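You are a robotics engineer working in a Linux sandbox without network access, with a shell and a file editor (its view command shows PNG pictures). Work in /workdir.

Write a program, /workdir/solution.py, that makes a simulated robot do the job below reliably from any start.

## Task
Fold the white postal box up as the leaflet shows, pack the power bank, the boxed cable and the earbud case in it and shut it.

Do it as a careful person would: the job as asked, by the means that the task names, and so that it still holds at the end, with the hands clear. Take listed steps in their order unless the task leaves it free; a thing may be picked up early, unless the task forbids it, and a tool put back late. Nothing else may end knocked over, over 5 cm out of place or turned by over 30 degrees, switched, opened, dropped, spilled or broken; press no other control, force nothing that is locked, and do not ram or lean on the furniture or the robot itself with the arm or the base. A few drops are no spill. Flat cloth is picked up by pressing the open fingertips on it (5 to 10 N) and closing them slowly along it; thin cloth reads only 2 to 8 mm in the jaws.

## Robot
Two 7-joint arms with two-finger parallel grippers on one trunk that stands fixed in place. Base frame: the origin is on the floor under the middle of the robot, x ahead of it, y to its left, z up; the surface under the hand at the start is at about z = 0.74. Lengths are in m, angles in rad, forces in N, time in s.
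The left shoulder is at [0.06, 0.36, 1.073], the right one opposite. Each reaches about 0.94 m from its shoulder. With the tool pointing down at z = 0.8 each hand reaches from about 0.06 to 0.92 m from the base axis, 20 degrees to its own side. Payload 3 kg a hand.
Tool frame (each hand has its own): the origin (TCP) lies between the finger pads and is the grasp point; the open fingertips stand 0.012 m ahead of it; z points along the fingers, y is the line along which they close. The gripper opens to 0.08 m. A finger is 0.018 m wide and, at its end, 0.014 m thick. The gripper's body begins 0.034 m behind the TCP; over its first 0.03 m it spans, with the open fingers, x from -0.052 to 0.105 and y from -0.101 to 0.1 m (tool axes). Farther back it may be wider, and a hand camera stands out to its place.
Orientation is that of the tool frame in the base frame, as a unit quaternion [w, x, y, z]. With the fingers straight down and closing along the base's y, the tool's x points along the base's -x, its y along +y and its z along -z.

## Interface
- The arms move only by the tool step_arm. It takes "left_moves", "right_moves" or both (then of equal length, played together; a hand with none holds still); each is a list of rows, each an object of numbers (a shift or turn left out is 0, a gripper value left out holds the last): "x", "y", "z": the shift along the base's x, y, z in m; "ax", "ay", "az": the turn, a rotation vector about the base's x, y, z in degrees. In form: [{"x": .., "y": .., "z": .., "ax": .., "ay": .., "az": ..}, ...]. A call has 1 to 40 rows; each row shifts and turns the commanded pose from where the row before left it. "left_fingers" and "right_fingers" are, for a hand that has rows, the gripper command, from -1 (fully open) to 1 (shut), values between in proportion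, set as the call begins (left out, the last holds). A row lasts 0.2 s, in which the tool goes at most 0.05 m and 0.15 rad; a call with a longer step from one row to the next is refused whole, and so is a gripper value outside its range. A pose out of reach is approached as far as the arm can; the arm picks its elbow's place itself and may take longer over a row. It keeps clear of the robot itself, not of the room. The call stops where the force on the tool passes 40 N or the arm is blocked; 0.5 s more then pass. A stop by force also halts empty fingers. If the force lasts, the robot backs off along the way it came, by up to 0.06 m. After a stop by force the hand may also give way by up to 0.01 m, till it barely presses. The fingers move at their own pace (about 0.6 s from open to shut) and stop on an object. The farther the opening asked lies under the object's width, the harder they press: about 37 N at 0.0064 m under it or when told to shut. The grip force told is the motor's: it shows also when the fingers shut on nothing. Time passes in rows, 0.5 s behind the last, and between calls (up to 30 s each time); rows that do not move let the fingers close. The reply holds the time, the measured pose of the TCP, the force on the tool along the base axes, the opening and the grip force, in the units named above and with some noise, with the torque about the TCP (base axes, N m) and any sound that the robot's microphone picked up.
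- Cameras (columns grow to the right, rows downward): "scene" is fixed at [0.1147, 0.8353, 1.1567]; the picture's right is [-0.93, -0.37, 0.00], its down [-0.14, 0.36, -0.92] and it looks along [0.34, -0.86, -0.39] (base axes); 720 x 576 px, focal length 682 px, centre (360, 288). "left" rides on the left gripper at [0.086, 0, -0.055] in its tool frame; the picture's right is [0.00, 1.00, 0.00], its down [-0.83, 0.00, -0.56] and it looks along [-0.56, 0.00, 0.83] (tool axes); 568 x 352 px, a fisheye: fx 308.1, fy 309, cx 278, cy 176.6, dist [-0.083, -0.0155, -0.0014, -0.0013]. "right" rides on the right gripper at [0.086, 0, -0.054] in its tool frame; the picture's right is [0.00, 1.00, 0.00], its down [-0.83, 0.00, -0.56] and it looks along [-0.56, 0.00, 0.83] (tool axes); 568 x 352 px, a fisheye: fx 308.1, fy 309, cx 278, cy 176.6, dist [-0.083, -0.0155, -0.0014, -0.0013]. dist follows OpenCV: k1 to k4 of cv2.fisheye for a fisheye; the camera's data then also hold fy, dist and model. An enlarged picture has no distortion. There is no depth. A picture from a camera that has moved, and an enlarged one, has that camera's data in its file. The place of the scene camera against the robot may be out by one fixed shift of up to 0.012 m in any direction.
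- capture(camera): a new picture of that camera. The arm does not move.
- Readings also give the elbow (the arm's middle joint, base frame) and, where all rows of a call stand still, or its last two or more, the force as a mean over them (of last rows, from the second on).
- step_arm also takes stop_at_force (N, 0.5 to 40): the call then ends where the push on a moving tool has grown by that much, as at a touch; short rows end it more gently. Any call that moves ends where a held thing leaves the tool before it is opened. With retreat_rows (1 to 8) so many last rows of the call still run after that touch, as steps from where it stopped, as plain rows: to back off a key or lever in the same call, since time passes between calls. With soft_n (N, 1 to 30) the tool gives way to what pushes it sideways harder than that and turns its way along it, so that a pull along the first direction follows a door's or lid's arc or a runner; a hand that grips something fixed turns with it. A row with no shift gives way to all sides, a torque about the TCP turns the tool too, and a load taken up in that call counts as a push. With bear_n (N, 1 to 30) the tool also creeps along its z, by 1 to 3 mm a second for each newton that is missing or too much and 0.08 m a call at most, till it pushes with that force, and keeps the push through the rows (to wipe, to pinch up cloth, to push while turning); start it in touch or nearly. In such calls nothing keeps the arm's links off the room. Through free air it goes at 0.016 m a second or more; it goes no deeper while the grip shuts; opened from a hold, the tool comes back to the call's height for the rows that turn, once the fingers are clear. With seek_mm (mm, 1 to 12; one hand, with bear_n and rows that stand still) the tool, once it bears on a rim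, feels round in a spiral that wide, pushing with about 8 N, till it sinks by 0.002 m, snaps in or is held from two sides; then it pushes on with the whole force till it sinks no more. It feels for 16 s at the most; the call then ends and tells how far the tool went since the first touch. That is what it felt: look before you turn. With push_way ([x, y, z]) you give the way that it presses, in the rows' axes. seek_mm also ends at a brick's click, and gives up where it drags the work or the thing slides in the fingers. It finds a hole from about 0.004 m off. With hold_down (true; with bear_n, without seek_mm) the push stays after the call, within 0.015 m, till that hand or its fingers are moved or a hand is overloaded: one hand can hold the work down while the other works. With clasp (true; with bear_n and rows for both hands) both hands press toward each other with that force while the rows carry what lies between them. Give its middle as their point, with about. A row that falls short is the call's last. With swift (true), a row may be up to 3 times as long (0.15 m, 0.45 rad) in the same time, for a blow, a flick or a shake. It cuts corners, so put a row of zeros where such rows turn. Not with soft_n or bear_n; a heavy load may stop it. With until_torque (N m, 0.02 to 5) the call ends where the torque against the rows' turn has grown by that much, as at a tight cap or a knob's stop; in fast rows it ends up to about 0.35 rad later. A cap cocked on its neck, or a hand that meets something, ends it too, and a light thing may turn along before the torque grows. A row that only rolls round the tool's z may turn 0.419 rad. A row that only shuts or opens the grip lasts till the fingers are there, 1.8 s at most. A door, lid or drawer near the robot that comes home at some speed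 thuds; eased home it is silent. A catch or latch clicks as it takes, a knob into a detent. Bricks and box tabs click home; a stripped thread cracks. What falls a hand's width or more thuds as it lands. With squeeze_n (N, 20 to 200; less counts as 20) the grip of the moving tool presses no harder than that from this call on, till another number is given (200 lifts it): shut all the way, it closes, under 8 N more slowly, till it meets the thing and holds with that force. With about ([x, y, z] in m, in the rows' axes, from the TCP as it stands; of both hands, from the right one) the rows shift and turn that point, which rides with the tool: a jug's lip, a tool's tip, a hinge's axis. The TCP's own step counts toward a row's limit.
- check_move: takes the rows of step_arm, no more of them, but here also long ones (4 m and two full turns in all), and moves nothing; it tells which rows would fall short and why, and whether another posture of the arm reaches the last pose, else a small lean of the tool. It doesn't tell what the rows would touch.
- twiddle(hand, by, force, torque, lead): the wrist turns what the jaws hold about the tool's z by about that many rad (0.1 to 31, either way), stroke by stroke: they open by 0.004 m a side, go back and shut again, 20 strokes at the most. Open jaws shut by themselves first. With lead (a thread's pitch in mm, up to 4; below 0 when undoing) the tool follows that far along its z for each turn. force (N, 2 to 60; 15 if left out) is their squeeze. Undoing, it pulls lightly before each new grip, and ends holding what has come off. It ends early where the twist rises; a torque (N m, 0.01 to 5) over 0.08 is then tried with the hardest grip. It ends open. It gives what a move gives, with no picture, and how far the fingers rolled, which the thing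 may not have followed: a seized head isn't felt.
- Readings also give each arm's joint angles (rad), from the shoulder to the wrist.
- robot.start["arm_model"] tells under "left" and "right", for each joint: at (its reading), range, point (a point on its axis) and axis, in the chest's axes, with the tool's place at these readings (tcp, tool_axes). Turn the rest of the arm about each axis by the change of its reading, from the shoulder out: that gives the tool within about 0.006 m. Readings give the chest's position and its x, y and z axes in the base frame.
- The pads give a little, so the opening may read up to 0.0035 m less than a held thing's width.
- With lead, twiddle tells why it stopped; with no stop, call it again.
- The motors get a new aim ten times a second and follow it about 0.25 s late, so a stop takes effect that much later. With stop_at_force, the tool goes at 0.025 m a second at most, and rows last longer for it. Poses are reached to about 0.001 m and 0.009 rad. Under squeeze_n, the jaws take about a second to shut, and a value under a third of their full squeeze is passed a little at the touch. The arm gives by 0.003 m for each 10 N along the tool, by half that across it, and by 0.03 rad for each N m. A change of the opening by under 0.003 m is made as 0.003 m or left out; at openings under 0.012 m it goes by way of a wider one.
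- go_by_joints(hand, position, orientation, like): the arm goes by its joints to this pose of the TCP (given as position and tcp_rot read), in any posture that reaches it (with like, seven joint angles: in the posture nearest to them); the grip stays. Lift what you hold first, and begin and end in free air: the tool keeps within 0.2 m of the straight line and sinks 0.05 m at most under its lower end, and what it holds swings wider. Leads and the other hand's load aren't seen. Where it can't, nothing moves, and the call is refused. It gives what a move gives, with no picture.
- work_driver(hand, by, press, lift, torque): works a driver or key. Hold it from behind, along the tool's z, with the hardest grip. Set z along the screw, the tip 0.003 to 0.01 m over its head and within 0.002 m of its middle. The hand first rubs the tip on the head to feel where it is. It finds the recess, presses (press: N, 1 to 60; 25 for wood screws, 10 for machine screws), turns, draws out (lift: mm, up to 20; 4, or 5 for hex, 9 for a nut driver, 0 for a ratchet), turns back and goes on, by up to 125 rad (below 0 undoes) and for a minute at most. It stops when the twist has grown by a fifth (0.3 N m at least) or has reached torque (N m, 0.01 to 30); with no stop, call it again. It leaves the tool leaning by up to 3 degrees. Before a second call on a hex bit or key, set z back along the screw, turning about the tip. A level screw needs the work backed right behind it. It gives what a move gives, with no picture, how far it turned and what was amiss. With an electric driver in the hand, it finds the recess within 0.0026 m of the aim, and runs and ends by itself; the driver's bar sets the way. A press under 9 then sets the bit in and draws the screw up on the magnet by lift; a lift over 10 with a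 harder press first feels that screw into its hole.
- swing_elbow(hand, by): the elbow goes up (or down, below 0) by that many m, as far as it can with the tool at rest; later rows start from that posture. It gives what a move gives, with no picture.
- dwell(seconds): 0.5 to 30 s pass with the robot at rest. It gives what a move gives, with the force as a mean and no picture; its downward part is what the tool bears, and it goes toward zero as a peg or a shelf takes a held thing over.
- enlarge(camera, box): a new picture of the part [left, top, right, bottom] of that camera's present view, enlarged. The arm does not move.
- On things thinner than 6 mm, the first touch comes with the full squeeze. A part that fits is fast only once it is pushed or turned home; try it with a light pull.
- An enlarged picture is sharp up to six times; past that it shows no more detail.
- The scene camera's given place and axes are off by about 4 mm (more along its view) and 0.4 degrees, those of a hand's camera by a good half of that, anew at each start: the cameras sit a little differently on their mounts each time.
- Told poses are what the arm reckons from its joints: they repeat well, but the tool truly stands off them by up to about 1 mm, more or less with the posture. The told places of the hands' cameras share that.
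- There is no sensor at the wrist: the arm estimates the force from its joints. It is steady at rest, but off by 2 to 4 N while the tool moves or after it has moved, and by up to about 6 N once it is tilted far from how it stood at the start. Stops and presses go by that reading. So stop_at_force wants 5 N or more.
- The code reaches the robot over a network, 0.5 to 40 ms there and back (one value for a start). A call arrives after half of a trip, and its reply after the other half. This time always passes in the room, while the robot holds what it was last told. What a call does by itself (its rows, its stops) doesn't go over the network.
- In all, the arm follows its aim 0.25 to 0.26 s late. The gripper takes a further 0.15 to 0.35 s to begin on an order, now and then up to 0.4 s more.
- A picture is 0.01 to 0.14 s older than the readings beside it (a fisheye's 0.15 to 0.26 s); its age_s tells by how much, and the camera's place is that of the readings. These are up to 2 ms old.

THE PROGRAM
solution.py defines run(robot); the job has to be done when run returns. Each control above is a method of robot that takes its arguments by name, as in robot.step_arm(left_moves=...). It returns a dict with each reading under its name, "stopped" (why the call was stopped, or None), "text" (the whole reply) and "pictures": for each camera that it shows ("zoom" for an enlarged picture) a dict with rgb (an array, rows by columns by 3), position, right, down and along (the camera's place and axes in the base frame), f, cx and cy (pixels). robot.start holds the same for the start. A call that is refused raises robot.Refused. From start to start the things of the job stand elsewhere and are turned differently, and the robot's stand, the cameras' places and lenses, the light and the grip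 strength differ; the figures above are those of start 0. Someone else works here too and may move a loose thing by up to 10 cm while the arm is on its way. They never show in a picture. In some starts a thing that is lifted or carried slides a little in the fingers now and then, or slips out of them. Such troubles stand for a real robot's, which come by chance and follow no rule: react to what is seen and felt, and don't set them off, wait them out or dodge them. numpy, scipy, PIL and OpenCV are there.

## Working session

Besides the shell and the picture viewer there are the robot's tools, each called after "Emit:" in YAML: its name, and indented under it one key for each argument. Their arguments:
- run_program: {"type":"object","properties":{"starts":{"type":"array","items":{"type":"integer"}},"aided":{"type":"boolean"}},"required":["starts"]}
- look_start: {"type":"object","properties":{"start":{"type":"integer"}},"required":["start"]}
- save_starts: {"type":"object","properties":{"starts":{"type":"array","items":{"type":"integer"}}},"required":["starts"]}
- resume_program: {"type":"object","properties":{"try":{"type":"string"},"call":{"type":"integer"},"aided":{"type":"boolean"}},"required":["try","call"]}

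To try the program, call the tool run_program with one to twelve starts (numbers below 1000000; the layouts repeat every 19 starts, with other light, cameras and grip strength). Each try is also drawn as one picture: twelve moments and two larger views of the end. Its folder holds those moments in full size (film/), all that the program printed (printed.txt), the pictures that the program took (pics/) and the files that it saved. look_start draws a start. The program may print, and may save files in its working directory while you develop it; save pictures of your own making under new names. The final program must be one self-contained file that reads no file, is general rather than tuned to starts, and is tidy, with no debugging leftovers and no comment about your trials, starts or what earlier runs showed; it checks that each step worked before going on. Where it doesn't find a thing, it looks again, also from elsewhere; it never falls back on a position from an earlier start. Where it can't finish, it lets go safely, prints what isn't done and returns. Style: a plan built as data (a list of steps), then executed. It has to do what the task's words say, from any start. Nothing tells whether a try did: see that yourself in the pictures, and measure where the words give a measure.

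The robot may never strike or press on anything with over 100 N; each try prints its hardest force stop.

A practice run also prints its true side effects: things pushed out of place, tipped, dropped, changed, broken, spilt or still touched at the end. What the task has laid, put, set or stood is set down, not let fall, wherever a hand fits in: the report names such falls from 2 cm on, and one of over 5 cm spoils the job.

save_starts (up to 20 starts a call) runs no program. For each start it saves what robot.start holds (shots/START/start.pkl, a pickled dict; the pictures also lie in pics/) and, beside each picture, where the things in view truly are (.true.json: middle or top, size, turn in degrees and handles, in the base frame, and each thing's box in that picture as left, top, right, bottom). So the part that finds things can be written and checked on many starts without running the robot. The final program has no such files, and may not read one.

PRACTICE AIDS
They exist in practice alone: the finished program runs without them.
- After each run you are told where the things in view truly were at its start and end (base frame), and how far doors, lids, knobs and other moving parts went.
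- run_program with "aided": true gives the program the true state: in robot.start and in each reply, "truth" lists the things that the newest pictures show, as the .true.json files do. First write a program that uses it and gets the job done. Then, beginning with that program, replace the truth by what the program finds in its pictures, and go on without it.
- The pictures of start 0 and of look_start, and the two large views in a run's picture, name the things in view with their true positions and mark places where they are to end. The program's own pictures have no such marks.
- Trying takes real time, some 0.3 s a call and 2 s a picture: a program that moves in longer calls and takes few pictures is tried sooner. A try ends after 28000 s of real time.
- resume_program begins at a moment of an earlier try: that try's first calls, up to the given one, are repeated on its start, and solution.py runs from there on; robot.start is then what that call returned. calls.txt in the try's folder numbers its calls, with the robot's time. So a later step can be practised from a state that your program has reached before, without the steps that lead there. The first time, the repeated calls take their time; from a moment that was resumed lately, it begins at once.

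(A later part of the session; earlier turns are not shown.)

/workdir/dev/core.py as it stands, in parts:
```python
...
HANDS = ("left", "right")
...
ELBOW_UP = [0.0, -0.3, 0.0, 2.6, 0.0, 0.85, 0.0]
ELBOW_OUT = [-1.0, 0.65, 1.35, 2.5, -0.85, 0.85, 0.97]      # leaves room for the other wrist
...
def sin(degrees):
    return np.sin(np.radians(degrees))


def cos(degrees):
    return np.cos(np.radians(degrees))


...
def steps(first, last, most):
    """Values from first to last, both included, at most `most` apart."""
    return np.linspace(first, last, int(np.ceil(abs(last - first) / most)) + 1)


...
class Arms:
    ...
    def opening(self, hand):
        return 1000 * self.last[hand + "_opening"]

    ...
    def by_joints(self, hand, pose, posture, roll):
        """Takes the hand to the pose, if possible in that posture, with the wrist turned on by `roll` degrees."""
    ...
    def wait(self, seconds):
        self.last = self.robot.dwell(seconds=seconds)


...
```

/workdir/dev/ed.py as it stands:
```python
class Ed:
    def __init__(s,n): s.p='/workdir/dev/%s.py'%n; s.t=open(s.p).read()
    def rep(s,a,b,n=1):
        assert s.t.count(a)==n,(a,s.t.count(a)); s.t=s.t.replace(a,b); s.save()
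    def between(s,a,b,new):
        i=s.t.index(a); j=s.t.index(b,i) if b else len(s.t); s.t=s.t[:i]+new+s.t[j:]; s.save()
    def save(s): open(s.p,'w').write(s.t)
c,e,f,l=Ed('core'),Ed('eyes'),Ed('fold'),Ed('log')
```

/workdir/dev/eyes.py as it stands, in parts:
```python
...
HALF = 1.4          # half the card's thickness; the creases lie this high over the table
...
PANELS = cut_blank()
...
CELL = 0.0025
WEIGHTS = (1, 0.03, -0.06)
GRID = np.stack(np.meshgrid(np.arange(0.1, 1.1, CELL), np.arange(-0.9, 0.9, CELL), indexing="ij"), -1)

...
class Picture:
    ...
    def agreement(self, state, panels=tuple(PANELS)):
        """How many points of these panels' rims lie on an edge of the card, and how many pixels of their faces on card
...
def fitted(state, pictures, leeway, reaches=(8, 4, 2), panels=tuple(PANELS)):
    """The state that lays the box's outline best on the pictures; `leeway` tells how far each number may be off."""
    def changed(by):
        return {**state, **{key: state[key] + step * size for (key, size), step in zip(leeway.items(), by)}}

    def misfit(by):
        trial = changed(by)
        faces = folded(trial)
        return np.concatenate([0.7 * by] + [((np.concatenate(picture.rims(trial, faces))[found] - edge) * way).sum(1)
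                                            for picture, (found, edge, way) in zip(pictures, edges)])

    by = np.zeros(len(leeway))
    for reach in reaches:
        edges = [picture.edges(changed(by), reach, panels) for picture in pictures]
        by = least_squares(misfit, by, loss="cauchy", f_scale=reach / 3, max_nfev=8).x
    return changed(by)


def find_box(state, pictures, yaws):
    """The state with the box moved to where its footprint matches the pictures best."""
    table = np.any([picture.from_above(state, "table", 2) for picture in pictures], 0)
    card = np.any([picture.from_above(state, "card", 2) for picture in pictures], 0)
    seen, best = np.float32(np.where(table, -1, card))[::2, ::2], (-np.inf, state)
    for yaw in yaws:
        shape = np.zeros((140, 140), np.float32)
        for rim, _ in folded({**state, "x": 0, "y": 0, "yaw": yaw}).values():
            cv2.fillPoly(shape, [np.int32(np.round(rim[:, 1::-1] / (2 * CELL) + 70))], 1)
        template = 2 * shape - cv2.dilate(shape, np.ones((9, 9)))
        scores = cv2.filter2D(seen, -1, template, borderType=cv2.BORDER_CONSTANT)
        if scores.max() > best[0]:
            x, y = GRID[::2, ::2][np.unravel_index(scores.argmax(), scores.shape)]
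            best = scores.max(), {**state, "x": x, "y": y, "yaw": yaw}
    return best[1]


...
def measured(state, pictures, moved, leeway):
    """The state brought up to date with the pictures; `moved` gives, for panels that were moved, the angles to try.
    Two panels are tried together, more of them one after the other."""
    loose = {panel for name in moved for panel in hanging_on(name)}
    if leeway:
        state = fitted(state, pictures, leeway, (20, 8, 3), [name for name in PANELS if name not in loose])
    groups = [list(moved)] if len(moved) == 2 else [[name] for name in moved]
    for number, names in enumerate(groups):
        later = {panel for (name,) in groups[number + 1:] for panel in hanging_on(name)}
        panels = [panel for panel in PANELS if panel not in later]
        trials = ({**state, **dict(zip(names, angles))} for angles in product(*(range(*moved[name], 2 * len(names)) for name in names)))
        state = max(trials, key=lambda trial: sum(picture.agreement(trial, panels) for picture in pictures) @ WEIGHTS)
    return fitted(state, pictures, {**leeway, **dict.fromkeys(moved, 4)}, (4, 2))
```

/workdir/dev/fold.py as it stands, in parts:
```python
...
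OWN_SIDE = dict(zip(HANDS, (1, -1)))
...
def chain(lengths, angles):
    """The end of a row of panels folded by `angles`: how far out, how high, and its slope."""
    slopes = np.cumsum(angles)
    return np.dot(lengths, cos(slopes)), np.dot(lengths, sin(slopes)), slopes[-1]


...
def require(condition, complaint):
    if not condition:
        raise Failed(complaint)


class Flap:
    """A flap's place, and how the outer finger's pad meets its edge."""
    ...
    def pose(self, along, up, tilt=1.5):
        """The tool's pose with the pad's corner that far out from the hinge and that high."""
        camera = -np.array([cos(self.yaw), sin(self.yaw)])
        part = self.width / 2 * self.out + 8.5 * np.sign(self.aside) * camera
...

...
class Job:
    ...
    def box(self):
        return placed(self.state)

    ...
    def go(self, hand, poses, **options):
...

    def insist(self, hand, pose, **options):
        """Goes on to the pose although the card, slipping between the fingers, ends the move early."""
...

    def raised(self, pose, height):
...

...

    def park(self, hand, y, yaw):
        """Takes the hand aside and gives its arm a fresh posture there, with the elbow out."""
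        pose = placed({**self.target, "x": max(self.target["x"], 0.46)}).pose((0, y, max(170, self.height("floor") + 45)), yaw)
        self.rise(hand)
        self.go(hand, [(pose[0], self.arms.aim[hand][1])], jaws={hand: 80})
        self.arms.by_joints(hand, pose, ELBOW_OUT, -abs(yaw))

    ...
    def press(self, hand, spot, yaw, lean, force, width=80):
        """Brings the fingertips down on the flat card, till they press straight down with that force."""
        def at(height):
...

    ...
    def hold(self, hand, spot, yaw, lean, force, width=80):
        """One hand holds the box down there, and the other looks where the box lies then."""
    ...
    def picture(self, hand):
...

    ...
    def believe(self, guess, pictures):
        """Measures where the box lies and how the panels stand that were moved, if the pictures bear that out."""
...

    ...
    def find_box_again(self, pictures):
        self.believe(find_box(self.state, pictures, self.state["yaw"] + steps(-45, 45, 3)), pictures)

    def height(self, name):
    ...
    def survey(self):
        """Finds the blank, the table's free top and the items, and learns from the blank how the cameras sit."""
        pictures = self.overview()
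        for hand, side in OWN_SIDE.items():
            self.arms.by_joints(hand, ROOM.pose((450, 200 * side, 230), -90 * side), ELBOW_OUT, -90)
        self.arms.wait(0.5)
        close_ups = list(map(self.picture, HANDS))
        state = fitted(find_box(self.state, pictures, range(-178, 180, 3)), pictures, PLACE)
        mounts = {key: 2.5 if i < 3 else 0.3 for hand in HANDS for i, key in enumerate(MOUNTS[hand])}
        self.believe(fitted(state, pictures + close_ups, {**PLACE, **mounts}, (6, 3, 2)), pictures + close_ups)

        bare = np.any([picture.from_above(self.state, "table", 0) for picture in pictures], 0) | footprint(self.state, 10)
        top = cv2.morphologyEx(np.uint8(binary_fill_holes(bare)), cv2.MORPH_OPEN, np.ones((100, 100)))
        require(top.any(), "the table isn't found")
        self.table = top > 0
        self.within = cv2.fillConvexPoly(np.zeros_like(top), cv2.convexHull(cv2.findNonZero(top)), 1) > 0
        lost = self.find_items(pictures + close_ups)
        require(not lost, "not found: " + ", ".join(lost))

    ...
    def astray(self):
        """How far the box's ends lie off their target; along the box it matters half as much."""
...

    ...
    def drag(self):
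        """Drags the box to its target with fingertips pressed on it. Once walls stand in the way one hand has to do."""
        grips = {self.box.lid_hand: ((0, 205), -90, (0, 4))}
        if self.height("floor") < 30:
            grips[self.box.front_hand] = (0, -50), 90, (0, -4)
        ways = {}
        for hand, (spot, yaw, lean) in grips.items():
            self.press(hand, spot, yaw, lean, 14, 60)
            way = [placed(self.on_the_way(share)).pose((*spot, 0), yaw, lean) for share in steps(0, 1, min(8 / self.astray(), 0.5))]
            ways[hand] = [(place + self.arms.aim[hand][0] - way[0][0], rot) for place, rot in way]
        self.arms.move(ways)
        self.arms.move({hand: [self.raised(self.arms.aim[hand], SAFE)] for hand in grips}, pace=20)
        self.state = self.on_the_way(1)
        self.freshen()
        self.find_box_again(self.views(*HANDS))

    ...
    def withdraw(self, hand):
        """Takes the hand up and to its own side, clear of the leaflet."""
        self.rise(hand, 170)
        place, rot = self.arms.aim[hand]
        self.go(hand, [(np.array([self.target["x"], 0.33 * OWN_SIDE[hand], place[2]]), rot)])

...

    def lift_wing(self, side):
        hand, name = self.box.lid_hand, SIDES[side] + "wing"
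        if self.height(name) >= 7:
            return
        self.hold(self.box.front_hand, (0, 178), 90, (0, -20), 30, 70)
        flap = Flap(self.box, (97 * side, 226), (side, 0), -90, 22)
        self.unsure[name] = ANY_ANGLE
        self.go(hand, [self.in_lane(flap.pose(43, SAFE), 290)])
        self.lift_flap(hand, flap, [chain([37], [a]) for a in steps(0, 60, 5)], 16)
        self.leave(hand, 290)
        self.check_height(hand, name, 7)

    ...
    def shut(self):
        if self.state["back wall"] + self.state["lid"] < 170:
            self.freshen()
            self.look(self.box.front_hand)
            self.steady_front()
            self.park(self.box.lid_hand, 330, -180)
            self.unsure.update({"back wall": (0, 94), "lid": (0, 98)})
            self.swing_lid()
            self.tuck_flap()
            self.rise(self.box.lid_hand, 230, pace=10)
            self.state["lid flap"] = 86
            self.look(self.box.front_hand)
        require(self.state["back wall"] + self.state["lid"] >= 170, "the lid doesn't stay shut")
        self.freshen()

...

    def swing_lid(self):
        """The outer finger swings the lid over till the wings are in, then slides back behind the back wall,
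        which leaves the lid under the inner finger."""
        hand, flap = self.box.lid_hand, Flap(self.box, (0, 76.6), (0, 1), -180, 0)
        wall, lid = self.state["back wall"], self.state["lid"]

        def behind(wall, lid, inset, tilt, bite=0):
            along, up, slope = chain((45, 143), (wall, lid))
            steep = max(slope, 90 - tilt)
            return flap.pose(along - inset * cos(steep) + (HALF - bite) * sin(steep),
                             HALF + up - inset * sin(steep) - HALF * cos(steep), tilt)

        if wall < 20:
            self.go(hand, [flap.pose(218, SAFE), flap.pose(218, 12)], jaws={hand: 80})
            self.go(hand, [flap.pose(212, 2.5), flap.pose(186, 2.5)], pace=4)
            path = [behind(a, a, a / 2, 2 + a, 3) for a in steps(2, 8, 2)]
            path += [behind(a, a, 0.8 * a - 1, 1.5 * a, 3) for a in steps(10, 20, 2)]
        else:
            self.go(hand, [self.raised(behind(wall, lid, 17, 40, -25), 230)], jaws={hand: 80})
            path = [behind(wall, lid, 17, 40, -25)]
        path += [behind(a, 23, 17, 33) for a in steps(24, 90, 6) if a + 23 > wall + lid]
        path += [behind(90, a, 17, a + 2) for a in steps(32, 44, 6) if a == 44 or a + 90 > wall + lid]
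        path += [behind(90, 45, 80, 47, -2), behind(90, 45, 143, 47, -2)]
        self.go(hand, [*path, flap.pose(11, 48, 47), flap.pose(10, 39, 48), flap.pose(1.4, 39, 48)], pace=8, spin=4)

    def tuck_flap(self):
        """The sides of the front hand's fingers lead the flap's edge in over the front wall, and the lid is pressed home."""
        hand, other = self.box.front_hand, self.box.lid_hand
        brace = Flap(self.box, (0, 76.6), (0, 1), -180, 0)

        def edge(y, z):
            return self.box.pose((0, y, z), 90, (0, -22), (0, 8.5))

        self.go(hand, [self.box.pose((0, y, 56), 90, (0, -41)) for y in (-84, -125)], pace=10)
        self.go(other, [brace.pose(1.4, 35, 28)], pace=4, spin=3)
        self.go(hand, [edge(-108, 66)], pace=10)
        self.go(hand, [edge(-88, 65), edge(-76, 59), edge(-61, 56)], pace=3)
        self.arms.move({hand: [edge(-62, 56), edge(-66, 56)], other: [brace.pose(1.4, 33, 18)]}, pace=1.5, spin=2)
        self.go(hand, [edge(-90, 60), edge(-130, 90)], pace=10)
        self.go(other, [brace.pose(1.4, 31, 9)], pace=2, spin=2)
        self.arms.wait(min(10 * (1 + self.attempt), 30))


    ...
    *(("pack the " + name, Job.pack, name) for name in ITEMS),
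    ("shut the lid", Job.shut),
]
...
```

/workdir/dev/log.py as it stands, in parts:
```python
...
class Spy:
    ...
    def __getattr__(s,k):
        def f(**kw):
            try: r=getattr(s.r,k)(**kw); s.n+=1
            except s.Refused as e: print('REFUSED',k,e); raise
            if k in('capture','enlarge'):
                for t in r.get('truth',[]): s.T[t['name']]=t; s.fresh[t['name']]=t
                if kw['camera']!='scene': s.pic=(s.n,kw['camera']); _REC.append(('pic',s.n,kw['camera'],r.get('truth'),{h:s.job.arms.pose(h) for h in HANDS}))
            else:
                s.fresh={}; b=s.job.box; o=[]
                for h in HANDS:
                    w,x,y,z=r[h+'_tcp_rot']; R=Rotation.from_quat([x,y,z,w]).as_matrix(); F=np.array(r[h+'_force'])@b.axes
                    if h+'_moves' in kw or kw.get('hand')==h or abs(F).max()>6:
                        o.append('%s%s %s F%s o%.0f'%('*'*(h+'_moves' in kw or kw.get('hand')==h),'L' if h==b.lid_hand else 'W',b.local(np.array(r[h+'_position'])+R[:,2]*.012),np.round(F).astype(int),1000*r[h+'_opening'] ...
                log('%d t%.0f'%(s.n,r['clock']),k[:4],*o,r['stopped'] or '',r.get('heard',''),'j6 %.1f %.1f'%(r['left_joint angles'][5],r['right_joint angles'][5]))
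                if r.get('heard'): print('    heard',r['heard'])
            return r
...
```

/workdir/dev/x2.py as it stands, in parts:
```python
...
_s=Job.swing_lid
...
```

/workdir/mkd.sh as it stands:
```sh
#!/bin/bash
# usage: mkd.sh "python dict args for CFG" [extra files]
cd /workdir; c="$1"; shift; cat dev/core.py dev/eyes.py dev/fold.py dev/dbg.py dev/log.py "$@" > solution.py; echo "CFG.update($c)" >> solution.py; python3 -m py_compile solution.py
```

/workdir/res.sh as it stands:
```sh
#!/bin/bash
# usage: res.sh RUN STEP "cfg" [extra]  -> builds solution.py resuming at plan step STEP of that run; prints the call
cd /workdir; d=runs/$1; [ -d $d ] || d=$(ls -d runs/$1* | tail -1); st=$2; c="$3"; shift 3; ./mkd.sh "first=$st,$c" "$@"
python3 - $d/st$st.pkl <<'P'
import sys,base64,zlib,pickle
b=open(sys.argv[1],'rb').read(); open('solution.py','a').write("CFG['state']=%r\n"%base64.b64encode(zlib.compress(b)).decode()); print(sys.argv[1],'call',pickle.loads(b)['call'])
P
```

```bash
cd /workdir && cat > /tmp/e.py <<'E'
exec(open('/workdir/dev/ed.py').read())
f.rep('''((0, 205), -90, (0, 4))}''','''((0, 205), -90, (0, 10))}''')
f.rep('''(0, -50), 90, (0, -4)''','''(0, -50), 90, (0, -10)''')
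f.rep('''self.press(hand, spot, yaw, lean, 14, 60)''','''self.press(hand, spot, yaw, lean, 11, 60)''')
f.rep('''min(8 / self.astray(), 0.5)''','''min(2 / self.astray(), 0.5)''')
f.rep('''    def park(self, hand, y, yaw):
        """Takes the hand aside and gives its arm a fresh posture there, with the elbow out."""''','''    def park(self, hand, y, yaw, posture=ELBOW_OUT):
        """Takes the hand aside and gives its arm a fresh posture there."""''')
f.rep('''self.arms.by_joints(hand, pose, ELBOW_OUT, -abs(yaw))''','''self.arms.by_joints(hand, pose, posture, -abs(yaw))''')
f.rep('''np.array([self.target["x"], 0.33 * OWN_SIDE[hand], place[2]])''','''np.array([max(self.target["x"], 0.43), 0.33 * OWN_SIDE[hand], place[2]])''')
f.rep('''        self.hold(self.box.front_hand, (0, 178), 90, (0, -20), 30, 70)
        flap = Flap(self.box, (97 * side, 226)''','''        self.hold_for_wing(side)
        flap = Flap(self.box, (97 * side, 226)''')
f.rep('''        self.hold(self.box.front_hand, (0, 178), 90, (0, -20), 30, 70)
        flap = Flap(self.box, (97 * side, 228)''','''        self.hold_for_wing(side)
        flap = Flap(self.box, (97 * side, 228)''')
f.rep('''    def lift_wing(self, side):''','''    def hold_for_wing(self, side):
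        if side < 0:
            self.park(self.box.lid_hand, 330, -90, ELBOW_UP)
        self.hold(self.box.front_hand, (0, 178), 90, (0, -20), 30, 70)

    def lift_wing(self, side):''')
f.rep('''        self.believe(find_box(self.state, pictures, self.state["yaw"] + steps(-45, 45, 3)), pictures)
''','''        found = find_box(self.state, pictures, self.state["yaw"] + steps(-45, 45, 3), self.table)
        self.believe(max(self.state, found, key=lambda state: likeness(state, pictures)), pictures)
''')
f.rep('''find_box(self.state, pictures, range(-178, 180, 3))''','''find_box(self.state, pictures, range(-178, 180, 3), True)''')
e.rep('''def find_box(state, pictures, yaws):
    """The state with the box moved to where its footprint matches the pictures best."""''','''def likeness(state, pictures, panels=tuple(PANELS)):
    return sum(picture.agreement(state, panels) for picture in pictures) @ (1, 0.03, -0.06)


def find_box(state, pictures, yaws, within):
    """The state with the box moved to where its footprint matches the pictures best."""''')
e.rep('''np.where(table, -1, card)''','''np.where(table, -1, card & within)''')
e.rep('''WEIGHTS = (1, 0.03, -0.06)
''','')
e.rep('''key=lambda trial: sum(picture.agreement(trial, panels) for picture in pictures) @ WEIGHTS)''','''key=lambda trial: likeness(trial, pictures, panels))''')
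f.rep('''            self.swing_lid()
''','''            self.swing_lid(*self.raise_back())
''')
f.between('''    def swing_lid(self):''','''    def tuck_flap(self):''','''    def raise_back(self):
        """Lifts the lid by its flap and keeps it straight, so that it is the back wall's crease that gives.
        Returns the angles that the wall and the lid are left at."""
        hand, wall, lid = self.box.lid_hand, self.state["back wall"], self.state["lid"]

        def on_flap(wall, lid, out=20):
            along, up, slope = chain((45, 143, out), (wall, lid, 68 - wall / 7))
            return self.box.pose((0, 76.6 + along, HALF + up), -180, (0, 90 - slope))

        if wall > 18:
            return wall, lid
        self.go(hand, [self.raised(on_flap(wall, lid, 60), 130), on_flap(wall, lid, 60)], jaws={hand: 24})
        self.go(hand, [on_flap(wall, lid)], pace=10)
        self.insist(hand, on_flap(wall, lid), jaws={hand: 0}, squeeze_n=20, rest=6)
        require(self.arms.opening(hand) > 0.5, "the lid's flap isn't in the jaws")
        self.go(hand, [on_flap(a, lid + min(a, 10)) for a in steps(wall, 58, 3)], pace=8, spin=4)
        self.arms.wait(6)
        self.go(hand, [on_flap(a, lid + a / 7) for a in steps(55, 27, 7)], pace=12, spin=4)
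        self.insist(hand, self.arms.aim[hand], jaws={hand: 40}, squeeze_n=200)
        self.go(hand, [on_flap(27, lid + 4, 60)], pace=15)
        return 25, lid

    def swing_lid(self, wall, lid):
        """The outer finger swings the lid over till the wings are in, then slides back behind the back wall,
        which leaves the lid under the inner finger."""
        hand, flap = self.box.lid_hand, Flap(self.box, (0, 76.6), (0, 1), -180, 0)

        def behind(wall, lid, inset, tilt, gap=0):
            along, up, slope = chain((45, 143), (wall, lid))
            steep = max(slope, 90 - tilt)
            return flap.pose(along - inset * cos(steep) + (HALF + gap) * sin(steep),
                             HALF + up - inset * sin(steep) - (HALF + gap) * cos(steep), tilt)

        start = behind(wall, lid, 8, 38, 22)
        self.go(hand, [self.raised(self.arms.aim[hand], 230), self.raised(start, 230), start], jaws={hand: 80})
        path = [behind(a, min(a / 2, 23), min(a / 3, 17), 35) for a in steps(24, 90, 6) if a + min(a / 2, 23) > wall + lid]
        path += [behind(90, a, 17, a + 2) for a in steps(32, 44, 6) if a == 44 or a + 90 > wall + lid]
        path += [behind(90, 45, 80, 47, 2), behind(90, 45, 143, 47, 2)]
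        self.go(hand, [*path, flap.pose(11, 48, 47), flap.pose(10, 39, 48), flap.pose(1.4, 39, 48)], pace=8, spin=4)

''')
l.rep("""'j6 %.1f %.1f'%(r['left_joint angles'][5],r['right_joint angles'][5]))""","""*['e%d j%.1f'%(100*abs(r[h+'_elbow'][1]),r[h+'_joint angles'][5]) for h in HANDS])""")
l.rep("r['stopped'] or ''","(r['stopped'] or '')[11:75]")
E
python3 /tmp/e.py; grep -n WEIGHTS dev/*.py | grep -v _v | head; cat dev/x2.py; sed -i 's/Job.shut/Job.shut/' dev/x2.py
```

```text
def angles(j,tag=''):
    T={t['name'][17:]:t for t in j.robot.r.capture(camera='scene')['truth']}
    g=lambda k:T[k]['now'] if k in T else np.nan
    w,l,f=g('back wall'),g('lid'),g('lid flap'); a=j.arms
    o=np.array([76.6+45*cos(w)+143*cos(w+l),1.4+45*sin(w)+143*sin(w+l)]); e=o+37*np.array([cos(w+l+f),sin(w+l+f)])
    tip=lambda h:j.box.local(a.pose(h)[0]+a.pose(h)[1][:,2]*.012)[1:]
    print('  %s w%.0f l%.0f f%.0f'%(tag,w,l,f),'hinge',o,'edge',e,'W',tip(j.box.front_hand),(a.force(j.box.front_hand)@j.box.axes)[1:].round(),'L',tip(j.box.lid_hand),(a.force(j.box.lid_hand)@j.box.axes)[1:].round(),'box',j.box.local(T['']['centre'])[:2] if '' in T else '')
_mv=Arms.move; TRACE=[]
def _move(a,*k,**kw):
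    try: _mv(a,*k,**kw)
    finally:
        if TRACE: angles(_SPY.job,str(_SPY.n))
Arms.move=_move
_s=Job.swing_lid
def swing_lid(j): TRACE.append(1); _s(j)
Job.swing_lid=swing_lid
```

```bash
cd /workdir && cat > /tmp/e.py <<'E'
exec(open('/workdir/dev/ed.py').read())
f.rep('''        start = behind(wall, lid, 8, 38, 22)
''','''        start = behind(wall, lid, 11, 38, 22)
''')
f.rep('''        path = [behind(a, min(a / 2, 23), min(a / 3, 17), 35) for a in steps(24, 90, 6) if a + min(a / 2, 23) > wall + lid]
''','''        path = [behind(wall, lid, 11, 38)]
        path += [behind(a, 5 + a / 5, 11 + a / 15, 35) for a in steps(24, 90, 6) if 5 + 1.2 * a > wall + lid]
''')
x=Ed('x2'); x.rep('''_s=Job.swing_lid
def swing_lid(j): TRACE.append(1); _s(j)
Job.swing_lid=swing_lid''','''_s=Job.raise_back
def raise_back(j): TRACE.append(1); return _s(j)
Job.raise_back=raise_back
TRIES=1''')
E
python3 /tmp/e.py; ./res.sh 102_start6 26 "last=26" dev/x2.py
```

```text
runs/102_start6/st26.pkl call 625
```

Emit:
resume_program:
  try: "102_start6"
  call: 625
  aided: true

```text
start 6: the program ran to its end; ended at 1055 s after 61 calls; force stops 3, the hardest at 40 N; side effects: none; picture: runs/107_start6/film.png
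truly, at the start (base frame, m): white postal box middle [0.443, 0.074, 0.741], turned -156.0 degrees; power bank middle [0.431, 0.498, 0.75], turned 36.0 degrees; white postal box inside top [0.444, 0.073, 0.743], turned -156.0 degrees; boxed cable middle [0.379, -0.307, 0.75], turned -146.0 degrees; earbud case middle [0.526, -0.323, 0.75], turned -118.0 degrees; white postal box left front ear middle [0.516, 0.217, 0.741], turned to -0.0 degrees (shut 90.0, open 0.0); white postal box left side middle [0.557, 0.124, 0.741], turned to 0.0 degrees (shut 90.0, open 0.0); white postal box front wall middle [0.404, 0.165, 0.741], turned to -0.0 degrees (shut 90.0, open 0.0); white postal box wall top middle [0.393, 0.189, 0.741], turned to -0.0 degrees (shut 90.0, open 0.0); white postal box right lid wing middle [0.418, -0.151, 0.741], turned to 0.0 degrees (shut 90.0, open 0.0); white postal box lid flap middle [0.557, -0.185, 0.741], turned to 0.0 degrees (shut 90.0, open 0.0); white postal box inner wall middle [0.383, 0.212, 0.741], turned to 0.0 degrees (shut 90.0, open 0.0); white postal box lid middle [0.521, -0.103, 0.741], turned to 0.0 degrees (shut 90.0, open 0.0); white postal box right back ear middle [0.37, -0.066, 0.741], turned to 0.0 degrees (shut 90.0, open 0.0); white postal box back wall middle [0.483, -0.017, 0.741], turned to -0.0 degrees (shut 90.0, open 0.0); white postal box left back ear middle [0.597, 0.034, 0.741], turned to 0.0 degrees (shut 90.0, open 0.0)
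truly, at the end (base frame, m): white postal box wall top middle [0.476, 0.131, 0.787], turned to 80.2 degrees (shut 90.0, open 0.0); white postal box front wall middle [0.476, 0.135, 0.764], turned to 89.4 degrees (shut 90.0, open 0.0); white postal box inner wall middle [0.476, 0.128, 0.766], turned to 98.8 degrees (shut 90.0, open 0.0); white postal box lid middle [0.476, 0.051, 0.784], turned to 94.9 degrees (shut 90.0, open 0.0); white postal box right side middle [0.374, 0.059, 0.764], turned to 90.8 degrees (shut 90.0, open 0.0); white postal box left side middle [0.577, 0.057, 0.764], turned to 90.6 degrees (shut 90.0, open 0.0); white postal box back wall middle [0.475, -0.02, 0.764], turned to 87.4 degrees (shut 90.0, open 0.0); box leaflet middle [0.774, 0.057, 0.873], turned -90.0 degrees
truly, parts that move: white postal box left front ear turns from 90 (shut) to 0 (open) degrees: -0 at the start, -48.1 to 153.6 on the way, 89.6 at the end; white postal box left side turns from 90 (shut) to 0 (open) degrees: 0 at the start, 0 to 151.4 on the way, 90.6 at the end; white postal box front wall turns from 90 (shut) to 0 (open) degrees: -0 at the start, -0.2 to 91.6 on the way, 89.4 at the end; white postal box wall top turns from 90 (shut) to 0 (open) degrees: -0 at the start, -0 to 98.1 on the way, 80.2 at the end; white postal box right lid wing turns from 90 (shut) to 0 (open) degrees: 0 at the start, 0 to 155.9 on the way, 92.8 at the end; white postal box lid flap turns from 90 (shut) to 0 (open) degrees: 0 at the start, 0 to 131 on the way, 84.7 at the end; white postal box inner wall turns from 90 (shut) to 0 (open) degrees: 0 at the start, 0 to 107.9 on the way, 98.8 at the end; white postal box lid turns from 90 (shut) to 0 (open) degrees: 0 at the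 start, -0.2 to 94.9 on the way, 94.9 at the end
8] [-2.  3.] box [  2.  -28.9]
[26] 640 wnan l-0 f65 hinge [nan nan] edge [nan nan] W [-76.1  47.8] [-3. 23.] L [271.8  20. ] [-3.  1.] box [  2.  -28.9]
[26] 641 wnan l0 f68 hinge [nan nan] edge [nan nan] W [-76.1  47.8] [-3. 23.] L [272.6  20.1] [-2.  1.] box [  2.  -28.9]
[26] 643 w56 l12 f59 hinge [153.4 172.2] edge [130.8 201.5] W [-76.2  47.7] [-3. 22.] L [142.  188.3] [ 1. -1.] box [  3.  -28.9]
[26] 645 wnan l1 f65 hinge [nan nan] edge [nan nan] W [-76.3  47.5] [-4. 22.] L [238.1 116.2] [3. 3.] box [  3.  -27.9]
[26] 646 wnan l0 f65 hinge [nan nan] edge [nan nan] W [-76.3  47.5] [-3. 22.] L [237.9 115.2] [1. 2.] box [  3.  -27.9]
[26] 647 wnan l0 f65 hinge [nan nan] edge [nan nan] W [-76.3  47.5] [-3. 22.] L [233.8 156. ] [ 2. -2.] box [  3.  -27.9]
[26] 648 w25 l-0 f65 hinge [246.8  81.1] edge [246.6 118.1] W [-76.4  47.4] [-5. 22.] L [226.9  83.3] [-2.  1.] box [  3.  -27.9]
[26] 650 w91 l45 f65 hinge [-25.7 146.8] edge [-60.3 133.8] W [-76.4  47.3] [-4. 22.] L [52.6 70.3] [2. 2.] box [  3.  -27.9]
[26] 651 w91 l44 f65 hinge [-24.8 147.7] edge [-59.6 135. ] W [-124.3   55.3] [-1.  2.] L [51.8 70.3] [-0.  2.] box [  3.  -28.9]
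[26] 652 w91 l68 f65 hinge [-57.1  98.3] edge [-83.8  72.7] W [-124.3   55.2] [-1.  2.] L [42.7 55.2] [-1.  3.] box [  1.9 -31.9]
[26] 653 w91 l68 f65 hinge [-56.9  98.8] edge [-83.7  73.2] W [-114.8   62.8] [-3.  0.] L [43.1 55.2] [-1.  2.] box [  1.9 -31.9]
[26] 654 w91 l66 f105 hinge [-55.2 103. ] edge [-60.4  66.3] W [-69.5  51.9] [-8. -2.] L [43.4 56.8] [2. 5.] box [  1.9 -31.9]
[26] 655 w88 l83 f109 hinge [-62.7  69. ] edge [-56.2  32.6] W [-74.5  52.1] [-6. -1.] L [40.6 47.3] [3. 3.] box [  1.9 -32.9]
[26] 656 w86 l85 f91 hinge [-62.1  67. ] edge [-66.9  30.3] W [-137.3   86. ] [-1. -0.] L [40.  46.6] [-1.  1.] box [  1.9 -31.9]
[26] 657 w88 l95 f85 hinge [-64.5  40.4] edge [-66.2   3.4] W [-137.5   86.3] [-1.  0.] L [38.  38.6] [1. 2.] box [  1.9 -31.9]
[26] 659 w87 l95 f85 hinge [-64.2  40.6] edge [-66.2   3.7] W [-137.5   86.2] [-1. -0.] L [ 38.4 230. ] [-2.  1.] box [  1.9 -31.9]
[26] 660 w87 l95 f85 hinge [-64.2  40.6] edge [-66.2   3.7] W [-134.4  169.9] [-2. -2.] L [ 38.3 230. ] [-2.  1.] box [  1.9 -31.9]
[26] 663 w87 l95 f85 hinge [-64.2  40.6] edge [-66.2   3.7] W [-131.6  169.5] [-1. -0.] L [325.7 170.4] [0. 2.] box [  1.2 -28.6]
[26] 665 w87 l95 f85 hinge [-64.2  40.6] edge [-66.2   3.7] W [-135.4  169.6] [-2. -0.] L [328.7 170.3] [-2.  2.] box [  1.2 -28.6]
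bwall=83/87 lid=166/95
[26] END call 666 t=1055
```

```bash
cd /workdir && cat > /tmp/e.py <<'E'
exec(open('/workdir/dev/ed.py').read())
f.rep('''brace.pose(1.4, 31, 9)''','''brace.pose(1.4, 34, 9)''')
e.rep('''        by = least_squares(misfit, by, loss="cauchy", f_scale=reach / 3, max_nfev=8).x
''','''        by = np.clip(least_squares(misfit, by, loss="cauchy", f_scale=reach / 3, max_nfev=8).x, -4, 4)
''')
E
python3 /tmp/e.py; ./mkd.sh "last=99"
```

```text
(no output)
```

Emit:
run_program:
  starts: [9,0,14,8]
  aided: true

```text
start 9: the program ran to its end; ended at 83 s after 66 calls; force stops 0; side effects: none; picture: runs/108_start9/film.png
truly, at the start (base frame, m): white postal box middle [0.372, 0.027, 0.741], turned -6.0 degrees; power bank middle [0.45, 0.487, 0.75], turned 154.0 degrees; white postal box inside top [0.372, 0.029, 0.743], turned -6.0 degrees; boxed cable middle [0.369, -0.252, 0.75], turned 57.0 degrees; earbud case middle [0.249, -0.221, 0.75], turned -21.0 degrees; box leaflet middle [0.663, 0.137, 0.873], turned -91.0 degrees; white postal box right lid wing middle [0.507, 0.21, 0.741], turned to 0.0 degrees (shut 90.0, open 0.0); white postal box right back ear middle [0.506, 0.112, 0.741], turned to 0.0 degrees (shut 90.0, open 0.0); white postal box lid flap middle [0.404, 0.308, 0.741], turned to 0.0 degrees (shut 90.0, open 0.0); white postal box lid middle [0.394, 0.219, 0.741], turned to 0.0 degrees (shut 90.0, open 0.0); white postal box back wall middle [0.383, 0.126, 0.741], turned to -0.0 degrees (shut 90.0, open 0.0); white postal box right front ear middle [0.484, -0.088, 0.741], turned to -0.0 degrees (shut 90.0, open 0.0); white postal box right side middle [0.495, 0.013, 0.741], turned to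 0.0 degrees (shut 90.0, open 0.0); white postal box left lid wing middle [0.28, 0.235, 0.741], turned to 0.0 degrees (shut 90.0, open 0.0); white postal box inner wall middle [0.355, -0.122, 0.741], turned to 0.0 degrees (shut 90.0, open 0.0); white postal box wall top middle [0.358, -0.097, 0.741], turned to -0.0 degrees (shut 90.0, open 0.0)
truly, at the end (base frame, m): white postal box middle [0.372, 0.027, 0.741], turned -6.0 degrees; power bank middle [0.45, 0.487, 0.75], turned 154.0 degrees; white postal box inside top [0.372, 0.029, 0.743], turned -6.0 degrees; boxed cable middle [0.391, -0.322, 0.75], turned 0.0 degrees; earbud case middle [0.249, -0.221, 0.75], turned -21.0 degrees; white postal box inner wall middle [0.355, -0.122, 0.741], turned to 0.0 degrees (shut 90.0, open 0.0); white postal box left front ear middle [0.237, -0.06, 0.741], turned to -0.0 degrees (shut 90.0, open 0.0); white postal box wall top middle [0.358, -0.097, 0.741], turned to -0.0 degrees (shut 90.0, open 0.0); white postal box front wall middle [0.361, -0.071, 0.741], turned to -0.0 degrees (shut 90.0, open 0.0); white postal box left side middle [0.249, 0.041, 0.741], turned to 0.0 degrees (shut 90.0, open 0.0); white postal box right front ear middle [0.484, -0.088, 0.741], turned to -0.0 degrees (shut 90.0, open 0.0); white postal box lid flap middle [0.404, 0.308, 0.741], turned to 0.0 degrees (shut 90.0, open 0.0); white postal box right side middle [0.495, 0.013, 0.741], turned to 0.0 degrees (shut 90.0, open 0.0); white postal box left back ear middle [0.26, 0.139, 0.741], turned to 0.0 degrees (shut 90.0, open 0.0); white postal box back wall middle [0.383, 0.126, 0.741], turned to -0.0 degrees (shut 90.0, open 0.0); white postal box lid middle [0.394, 0.219, 0.741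], turned to 0.0 degrees (shut 90.0, open 0.0)
truly, parts that move: white postal box right lid wing turns from 90 (shut) to 0 (open) degrees: 0 at the start, 0 to 0 on the way, 0 at the end; white postal box right back ear turns from 90 (shut) to 0 (open) degrees: 0 at the start, 0 to 0 on the way, 0 at the end; white postal box lid flap turns from 90 (shut) to 0 (open) degrees: 0 at the start, 0 to 0 on the way, 0 at the end; white postal box lid turns from 90 (shut) to 0 (open) degrees: 0 at the start, 0 to 0 on the way, 0 at the end; white postal box back wall turns from 90 (shut) to 0 (open) degrees: -0 at the start, -0 to -0 on the way, -0 at the end; white postal box right front ear turns from 90 (shut) to 0 (open) degrees: -0 at the start, -0 to -0 on the way, -0 at the end; white postal box right side turns from 90 (shut) to 0 (open) degrees: 0 at the start, 0 to 0 on the way, 0 at the end; white postal box left lid wing turns from 90 (shut) to 0 (open) degrees: 0 at the start, 0 to 0 on the way, 0 at the end
[1] the arm stopped: row 2 (row 2: the arm would meet the robot's body; short by 0.004 m and 0.0 rad)
[1] the arm stopped: row 1 (row 1: joint 4 at its end (1 is at the shoulder); short by 0.011 m and 0.0 rad)
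[1] the arm stopped: row 1 (row 1: the arm would meet the robot's body; short by 0.011 m and 0.0 rad)
[1] the arm stopped: row 1 (row 1: the arm would meet the robot's body; short by 0.011 m and 0.0 rad)
[1] the arm stopped: row 1 (row 1: the arm would meet the robot's body; short by 0.013 m and 0.0 rad)

[1] NOT DONE

start 0: the program ran to its end; ended at 1086 s after 650 calls; force stops 0; side effects: none; picture: runs/108_start0/film.png
truly, at the start (base frame, m): white postal box middle [0.406, -0.054, 0.741], turned -5.0 degrees; power bank middle [0.386, 0.402, 0.75], turned 32.0 degrees; white postal box inside top [0.406, -0.052, 0.743], turned -5.0 degrees; boxed cable middle [0.396, -0.313, 0.75], turned -123.0 degrees; earbud case middle [0.538, -0.275, 0.75], turned 25.0 degrees; box leaflet middle [0.745, 0.115, 0.873], turned -83.0 degrees; white postal box inner wall middle [0.394, -0.204, 0.741], turned to 0.0 degrees (shut 90.0, open 0.0); white postal box wall top middle [0.396, -0.178, 0.741], turned to -0.0 degrees (shut 90.0, open 0.0); white postal box front wall middle [0.398, -0.153, 0.741], turned to -0.0 degrees (shut 90.0, open 0.0); white postal box right front ear middle [0.522, -0.165, 0.741], turned to -0.0 degrees (shut 90.0, open 0.0); white postal box right lid wing middle [0.536, 0.133, 0.741], turned to 0.0 degrees (shut 90.0, open 0.0); white postal box left front ear middle [0.274, -0.145, 0.741], turned to -0.0 degrees (shut 90.0, open 0.0); white postal box right back ear middle [0.538, 0.035, 0.741], turned to 0.0 degrees (shut 90.0, open 0.0); white postal box right side middle [0.53, -0.064, 0.741], turned to 0.0 degrees (shut 90.0, open 0.0); white postal box lid middle [0.422, 0.139, 0.741], turned to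 0.0 degrees (shut 90.0, open 0.0); white postal box lid flap middle [0.429, 0.228, 0.741], turned to 0.0 degrees (shut 90.0, open 0.0)
truly, at the end (base frame, m): white postal box middle [0.434, -0.008, 0.741], turned -1.0 degrees; power bank middle [0.386, -0.003, 0.753], turned 89.0 degrees; white postal box inside top [0.434, -0.006, 0.743], turned -1.0 degrees; boxed cable middle [0.483, -0.001, 0.753], turned -91.0 degrees; earbud case middle [0.433, -0.028, 0.753], turned 89.0 degrees; white postal box wall top middle [0.433, -0.081, 0.787], turned to 79.3 degrees (shut 90.0, open 0.0); white postal box front wall middle [0.433, -0.085, 0.764], turned to 89.5 degrees (shut 90.0, open 0.0); white postal box inner wall middle [0.433, -0.078, 0.766], turned to 99.6 degrees (shut 90.0, open 0.0); white postal box lid flap middle [0.433, -0.073, 0.767], turned to 86.2 degrees (shut 90.0, open 0.0); white postal box lid middle [0.434, -0.001, 0.786], turned to 93.4 degrees (shut 90.0, open 0.0); white postal box right lid wing middle [0.53, -0.005, 0.768], turned to 94.4 degrees (shut 90.0, open 0.0); white postal box right side middle [0.536, -0.009, 0.764], turned to 90.3 degrees (shut 90.0, open 0.0); white postal box left lid wing middle [0.338, -0.002, 0.768], turned to 93.3 degrees (shut 90.0, open 0.0); white postal box left side middle [0.333, -0.006, 0.764], turned to 89.8 degrees (shut 90.0, open 0.0); white postal box back wall middle [0.436, 0.07, 0.764], turned to 87.2 degrees (shut 90.0, open 0.0); white postal box right back ear middle [0.511, 0.065, 0.764], turned to 89.4 degrees (shut 90.0, open 0.0)
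truly, parts that move: white postal box inner wall turns from 90 (shut) to 0 (open) degrees: 0 at the start, 0 to 109.6 on the way, 99.6 at the end; white postal box wall top turns from 90 (shut) to 0 (open) degrees: -0 at the start, -0 to 97.5 on the way, 79.3 at the end; white postal box front wall turns from 90 (shut) to 0 (open) degrees: -0 at the start, -0.1 to 91.5 on the way, 89.5 at the end; white postal box right front ear turns from 90 (shut) to 0 (open) degrees: -0 at the start, -50.2 to 152.6 on the way, 89.6 at the end; white postal box right lid wing turns from 90 (shut) to 0 (open) degrees: 0 at the start, 0 to 158.5 on the way, 94.4 at the end; white postal box left front ear turns from 90 (shut) to 0 (open) degrees: -0 at the start, -59.1 to 153.7 on the way, 90 at the end; white postal box right back ear turns from 90 (shut) to 0 (open) degrees: 0 at the start, -50.2 to 152.7 on the way, 89.4 at the end; white postal box right side turns from 90 (shut) to 0 (open) degrees: 0 at the start, 0 to 152 on the way, 90.3 at the end
[11] heard click, click
[12] the far back ear stands at only -17 degrees
[21] the lid flap is lifted by only -0 mm
fside=34/26 nside=35/23 fside=91/90 nside=92/92 ffear=92/? nfear=92/? iwall=21/18 fwall=34/32 iwall=16/19 fbear=-17/89 fbear=92/90 nbear=88/91 fwing=24/24 fwing=93/95 nwing=16/18 nwing=94/94 lflap=-1/1 lflap=35/35 lflap=64/64 bwall=90/87 lid=90/93
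[26] END call 650 t=1086

start 14: the program ran to its end; ended at 1185 s after 720 calls; force stops 3, the hardest at 46 N; side effects: none; picture: runs/108_start14/film.png
truly, at the start (base frame, m): white postal box middle [0.479, -0.002, 0.741], turned 21.0 degrees; power bank middle [0.619, 0.498, 0.75], turned -115.0 degrees; white postal box inside top [0.479, 0.0, 0.743], turned 21.0 degrees; boxed cable middle [0.415, -0.268, 0.75], turned -88.0 degrees; earbud case middle [0.592, -0.249, 0.75], turned -175.0 degrees; white postal box right lid wing middle [0.514, 0.223, 0.741], turned to 0.0 degrees (shut 90.0, open 0.0); white postal box right back ear middle [0.559, 0.136, 0.741], turned to 0.0 degrees (shut 90.0, open 0.0); white postal box inner wall middle [0.534, -0.142, 0.741], turned to -0.0 degrees (shut 90.0, open 0.0); box leaflet middle [0.866, 0.166, 0.873], turned -100.0 degrees; white postal box wall top middle [0.525, -0.118, 0.741], turned to -0.0 degrees (shut 90.0, open 0.0); white postal box right side middle [0.595, 0.044, 0.741], turned to 0.0 degrees (shut 90.0, open 0.0); white postal box front wall middle [0.515, -0.094, 0.741], turned to -0.0 degrees (shut 90.0, open 0.0); white postal box right front ear middle [0.632, -0.051, 0.741], turned to -0.0 degrees (shut 90.0, open 0.0); white postal box lid middle [0.409, 0.178, 0.741], turned to -0.0 degrees (shut 90.0, open 0.0); white postal box back wall middle [0.443, 0.091, 0.741], turned to -0.0 degrees (shut 90.0, open 0.0); white postal box lid flap middle [0.376, 0.262, 0.741], turned to 0.0 degrees (shut 90.0, open 0.0)
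truly, at the end (base frame, m): white postal box middle [0.514, -0.055, 0.741], turned 1.0 degrees; power bank middle [0.467, -0.048, 0.753], turned -89.0 degrees; white postal box inside top [0.514, -0.053, 0.743], turned 1.0 degrees; boxed cable middle [0.565, -0.045, 0.753], turned -89.0 degrees; earbud case middle [0.516, -0.074, 0.753], turned -89.0 degrees; white postal box wall top middle [0.516, -0.128, 0.787], turned to 80.3 degrees (shut 90.0, open 0.0); white postal box lid flap middle [0.516, -0.12, 0.773], turned to 88.0 degrees (shut 90.0, open 0.0); white postal box front wall middle [0.516, -0.131, 0.764], turned to 89.4 degrees (shut 90.0, open 0.0); white postal box inner wall middle [0.516, -0.124, 0.766], turned to 98.7 degrees (shut 90.0, open 0.0); white postal box right front ear middle [0.589, -0.126, 0.764], turned to 89.6 degrees (shut 90.0, open 0.0); white postal box lid middle [0.514, -0.047, 0.789], turned to 91.2 degrees (shut 90.0, open 0.0); white postal box left lid wing middle [0.419, -0.053, 0.772], turned to 94.2 degrees (shut 90.0, open 0.0); white postal box left side middle [0.413, -0.057, 0.764], turned to 89.9 degrees (shut 90.0, open 0.0); white postal box right lid wing middle [0.61, -0.049, 0.772], turned to 93.6 degrees (shut 90.0, open 0.0); white postal box right side middle [0.616, -0.052, 0.764], turned to 89.1 degrees (shut 90.0, open 0.0); white postal box back wall middle [0.513, 0.023, 0.764], turned to 87.1 degrees (shut 90.0, open 0.0)
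truly, parts that move: white postal box right lid wing turns from 90 (shut) to 0 (open) degrees: 0 at the start, 0 to 157.1 on the way, 93.6 at the end; white postal box right back ear turns from 90 (shut) to 0 (open) degrees: 0 at the start, -27.9 to 155.2 on the way, 91.5 at the end; white postal box inner wall turns from 90 (shut) to 0 (open) degrees: -0 at the start, -0 to 108.8 on the way, 98.7 at the end; white postal box wall top turns from 90 (shut) to 0 (open) degrees: -0 at the start, -0 to 97.8 on the way, 80.3 at the end; white postal box right side turns from 90 (shut) to 0 (open) degrees: 0 at the start, 0 to 146.4 on the way, 89.1 at the end; white postal box front wall turns from 90 (shut) to 0 (open) degrees: -0 at the start, -0.3 to 91.8 on the way, 89.4 at the end; white postal box right front ear turns from 90 (shut) to 0 (open) degrees: -0 at the start, -27.9 to 158.5 on the way, 89.6 at the end; white postal box lid turns from 90 (shut) to 0 (open) degrees: -0 at the start, -0.1 to 91.2 on the way, 91.2 at the end
[9] the arm stopped: stopped in row 2 (left hand): the force on the tool passed its limit at 41 N (the readings ar
[11] the arm stopped: stopped in row 3 (left hand): the force on the tool passed its limit at 40 N (the readings ar
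[11] the arm stopped: stopped in row 4 (right hand): the force on the tool passed its limit at 46 N (the readings a
[11] heard click, click
fside=37/28 nside=18/23 fside=88/87 nside=94/93 ffear=92/93 nfear=90/? iwall=1/1 iwall=21/18 fwall=36/35 iwall=17/18 fwall=46/50 iwall=31/18 fwall=93/90 iwall=132/100 fbear=88/91 nbear=88/89 fwing=24/25 fwing=94/94 nwing=14/15 nwing=94/94 lflap=19/19 lflap=65/66 bwall=90/87 lid=88/91
[26] END call 720 t=1185

start 8: the program ran to its end; ended at 753 s after 446 calls; force stops 5, the hardest at 43 N; side effects: none; picture: runs/108_start8/film.png
truly, at the start (base frame, m): white postal box middle [0.392, -0.18, 0.741], turned 4.0 degrees; power bank middle [0.452, 0.261, 0.75], turned 130.0 degrees; white postal box inside top [0.392, -0.178, 0.743], turned 4.0 degrees; boxed cable middle [0.56, -0.39, 0.75], turned -164.0 degrees; earbud case middle [0.295, -0.456, 0.75], turned 16.0 degrees; white postal box right lid wing middle [0.492, 0.024, 0.741], turned to 0.0 degrees (shut 90.0, open 0.0); white postal box right back ear middle [0.508, -0.073, 0.741], turned to 0.0 degrees (shut 90.0, open 0.0); white postal box inner wall middle [0.402, -0.33, 0.741], turned to 0.0 degrees (shut 90.0, open 0.0); white postal box wall top middle [0.4, -0.304, 0.741], turned to -0.0 degrees (shut 90.0, open 0.0); white postal box front wall middle [0.399, -0.279, 0.741], turned to -0.0 degrees (shut 90.0, open 0.0); white postal box lid middle [0.378, 0.013, 0.741], turned to 0.0 degrees (shut 90.0, open 0.0); box leaflet middle [0.769, -0.101, 0.873], turned -84.0 degrees; white postal box back wall middle [0.385, -0.081, 0.741], turned to -0.0 degrees (shut 90.0, open 0.0); white postal box lid flap middle [0.372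, 0.103, 0.741], turned to 0.0 degrees (shut 90.0, open 0.0); white postal box left front ear middle [0.275, -0.29, 0.741], turned to -0.0 degrees (shut 90.0, open 0.0); white postal box right front ear middle [0.523, -0.272, 0.741], turned to -0.0 degrees (shut 90.0, open 0.0)
truly, at the end (base frame, m): white postal box middle [0.468, -0.021, 0.742], turned 0.0 degrees; power bank middle [0.449, 0.405, 0.75], turned -180.0 degrees; white postal box inside top [0.468, -0.02, 0.743], turned 0.0 degrees; boxed cable middle [0.56, -0.39, 0.75], turned -164.0 degrees; earbud case middle [0.391, -0.453, 0.75], turned 0.0 degrees; white postal box wall top middle [0.467, -0.126, 0.781], turned to 33.8 degrees (shut 90.0, open 0.0); white postal box inner wall middle [0.467, -0.105, 0.791], turned to 74.5 degrees (shut 90.0, open 0.0); white postal box front wall middle [0.467, -0.112, 0.759], turned to 52.1 degrees (shut 90.0, open 0.0); white postal box back wall middle [0.469, 0.078, 0.742], turned to -0.0 degrees (shut 90.0, open 0.0); white postal box right front ear middle [0.54, -0.096, 0.764], turned to 89.2 degrees (shut 90.0, open 0.0); white postal box left front ear middle [0.394, -0.094, 0.764], turned to 89.3 degrees (shut 90.0, open 0.0); white postal box lid middle [0.469, 0.172, 0.742], turned to -0.0 degrees (shut 90.0, open 0.0); white postal box right back ear middle [0.583, 0.073, 0.764], turned to -29.2 degrees (shut 90.0, open 0.0); white postal box left back ear middle [0.352, 0.073, 0.764], turned to -37.7 degrees (shut 90.0, open 0.0); white postal box right side middle [0.569, -0.022, 0.764], turned to 89.8 degrees (shut 90.0, open 0.0); white postal box left side middle [0.366, -0.021, 0.764], turned to 90.2 degrees (shut 90.0, open 0.0)
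truly, parts that move: white postal box right lid wing turns from 90 (shut) to 0 (open) degrees: 0 at the start, 0 to 0.6 on the way, 0.6 at the end; white postal box right back ear turns from 90 (shut) to 0 (open) degrees: 0 at the start, -55.1 to 0 on the way, -29.2 at the end; white postal box inner wall turns from 90 (shut) to 0 (open) degrees: 0 at the start, 0 to 128.9 on the way, 74.5 at the end; white postal box wall top turns from 90 (shut) to 0 (open) degrees: -0 at the start, -1.1 to 64.1 on the way, 33.8 at the end; white postal box front wall turns from 90 (shut) to 0 (open) degrees: -0 at the start, -0.3 to 91.4 on the way, 52.1 at the end; white postal box lid turns from 90 (shut) to 0 (open) degrees: 0 at the start, -0.4 to 0.7 on the way, -0 at the end; white postal box back wall turns from 90 (shut) to 0 (open) degrees: -0 at the start, -1.3 to 2.9 on the way, -0 at the end; white postal box lid flap turns from 90 (shut) to 0 (open) degrees: 0 at the start, 0 to 0.1 on the way, 0.1 at the end
[2] REFUSED go_by_joints it found no way there; nothing moved
[9] the arm stopped: row 6 (row 6: joint 3, 5 at its end (1 is at the shoulder); short by 0.001 m and 0.07 rad)
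[11] the arm stopped: stopped in row 3 (right hand): the force on the tool passed its limit at 40 N (the readings a
[11] the arm stopped: stopped in row 3 (right hand): the force on the tool passed its limit at 42 N (the readings a
[11] the arm stopped: stopped in row 2 (right hand): the force on the tool passed its limit at 40 N (the readings a
[11] the arm stopped: stopped in row 3 (right hand): the force on the tool passed its limit at 43 N (the readings a
[11] the arm stopped: stopped in row 3 (right hand): the force on the tool passed its limit at 40 N (the readings a
fside=19/24 nside=27/22 fside=92/91 nside=94/94 ffear=92/? nfear=88/? iwall=24/25 fwall=24/33 iwall=41/25 fwall=52/52 iwall=110/74 fwall=52/52 iwall=117/75 fwall=52/52 iwall=118/75 fwall=52/52 iwall=118/74
[11] NOT DONE
```

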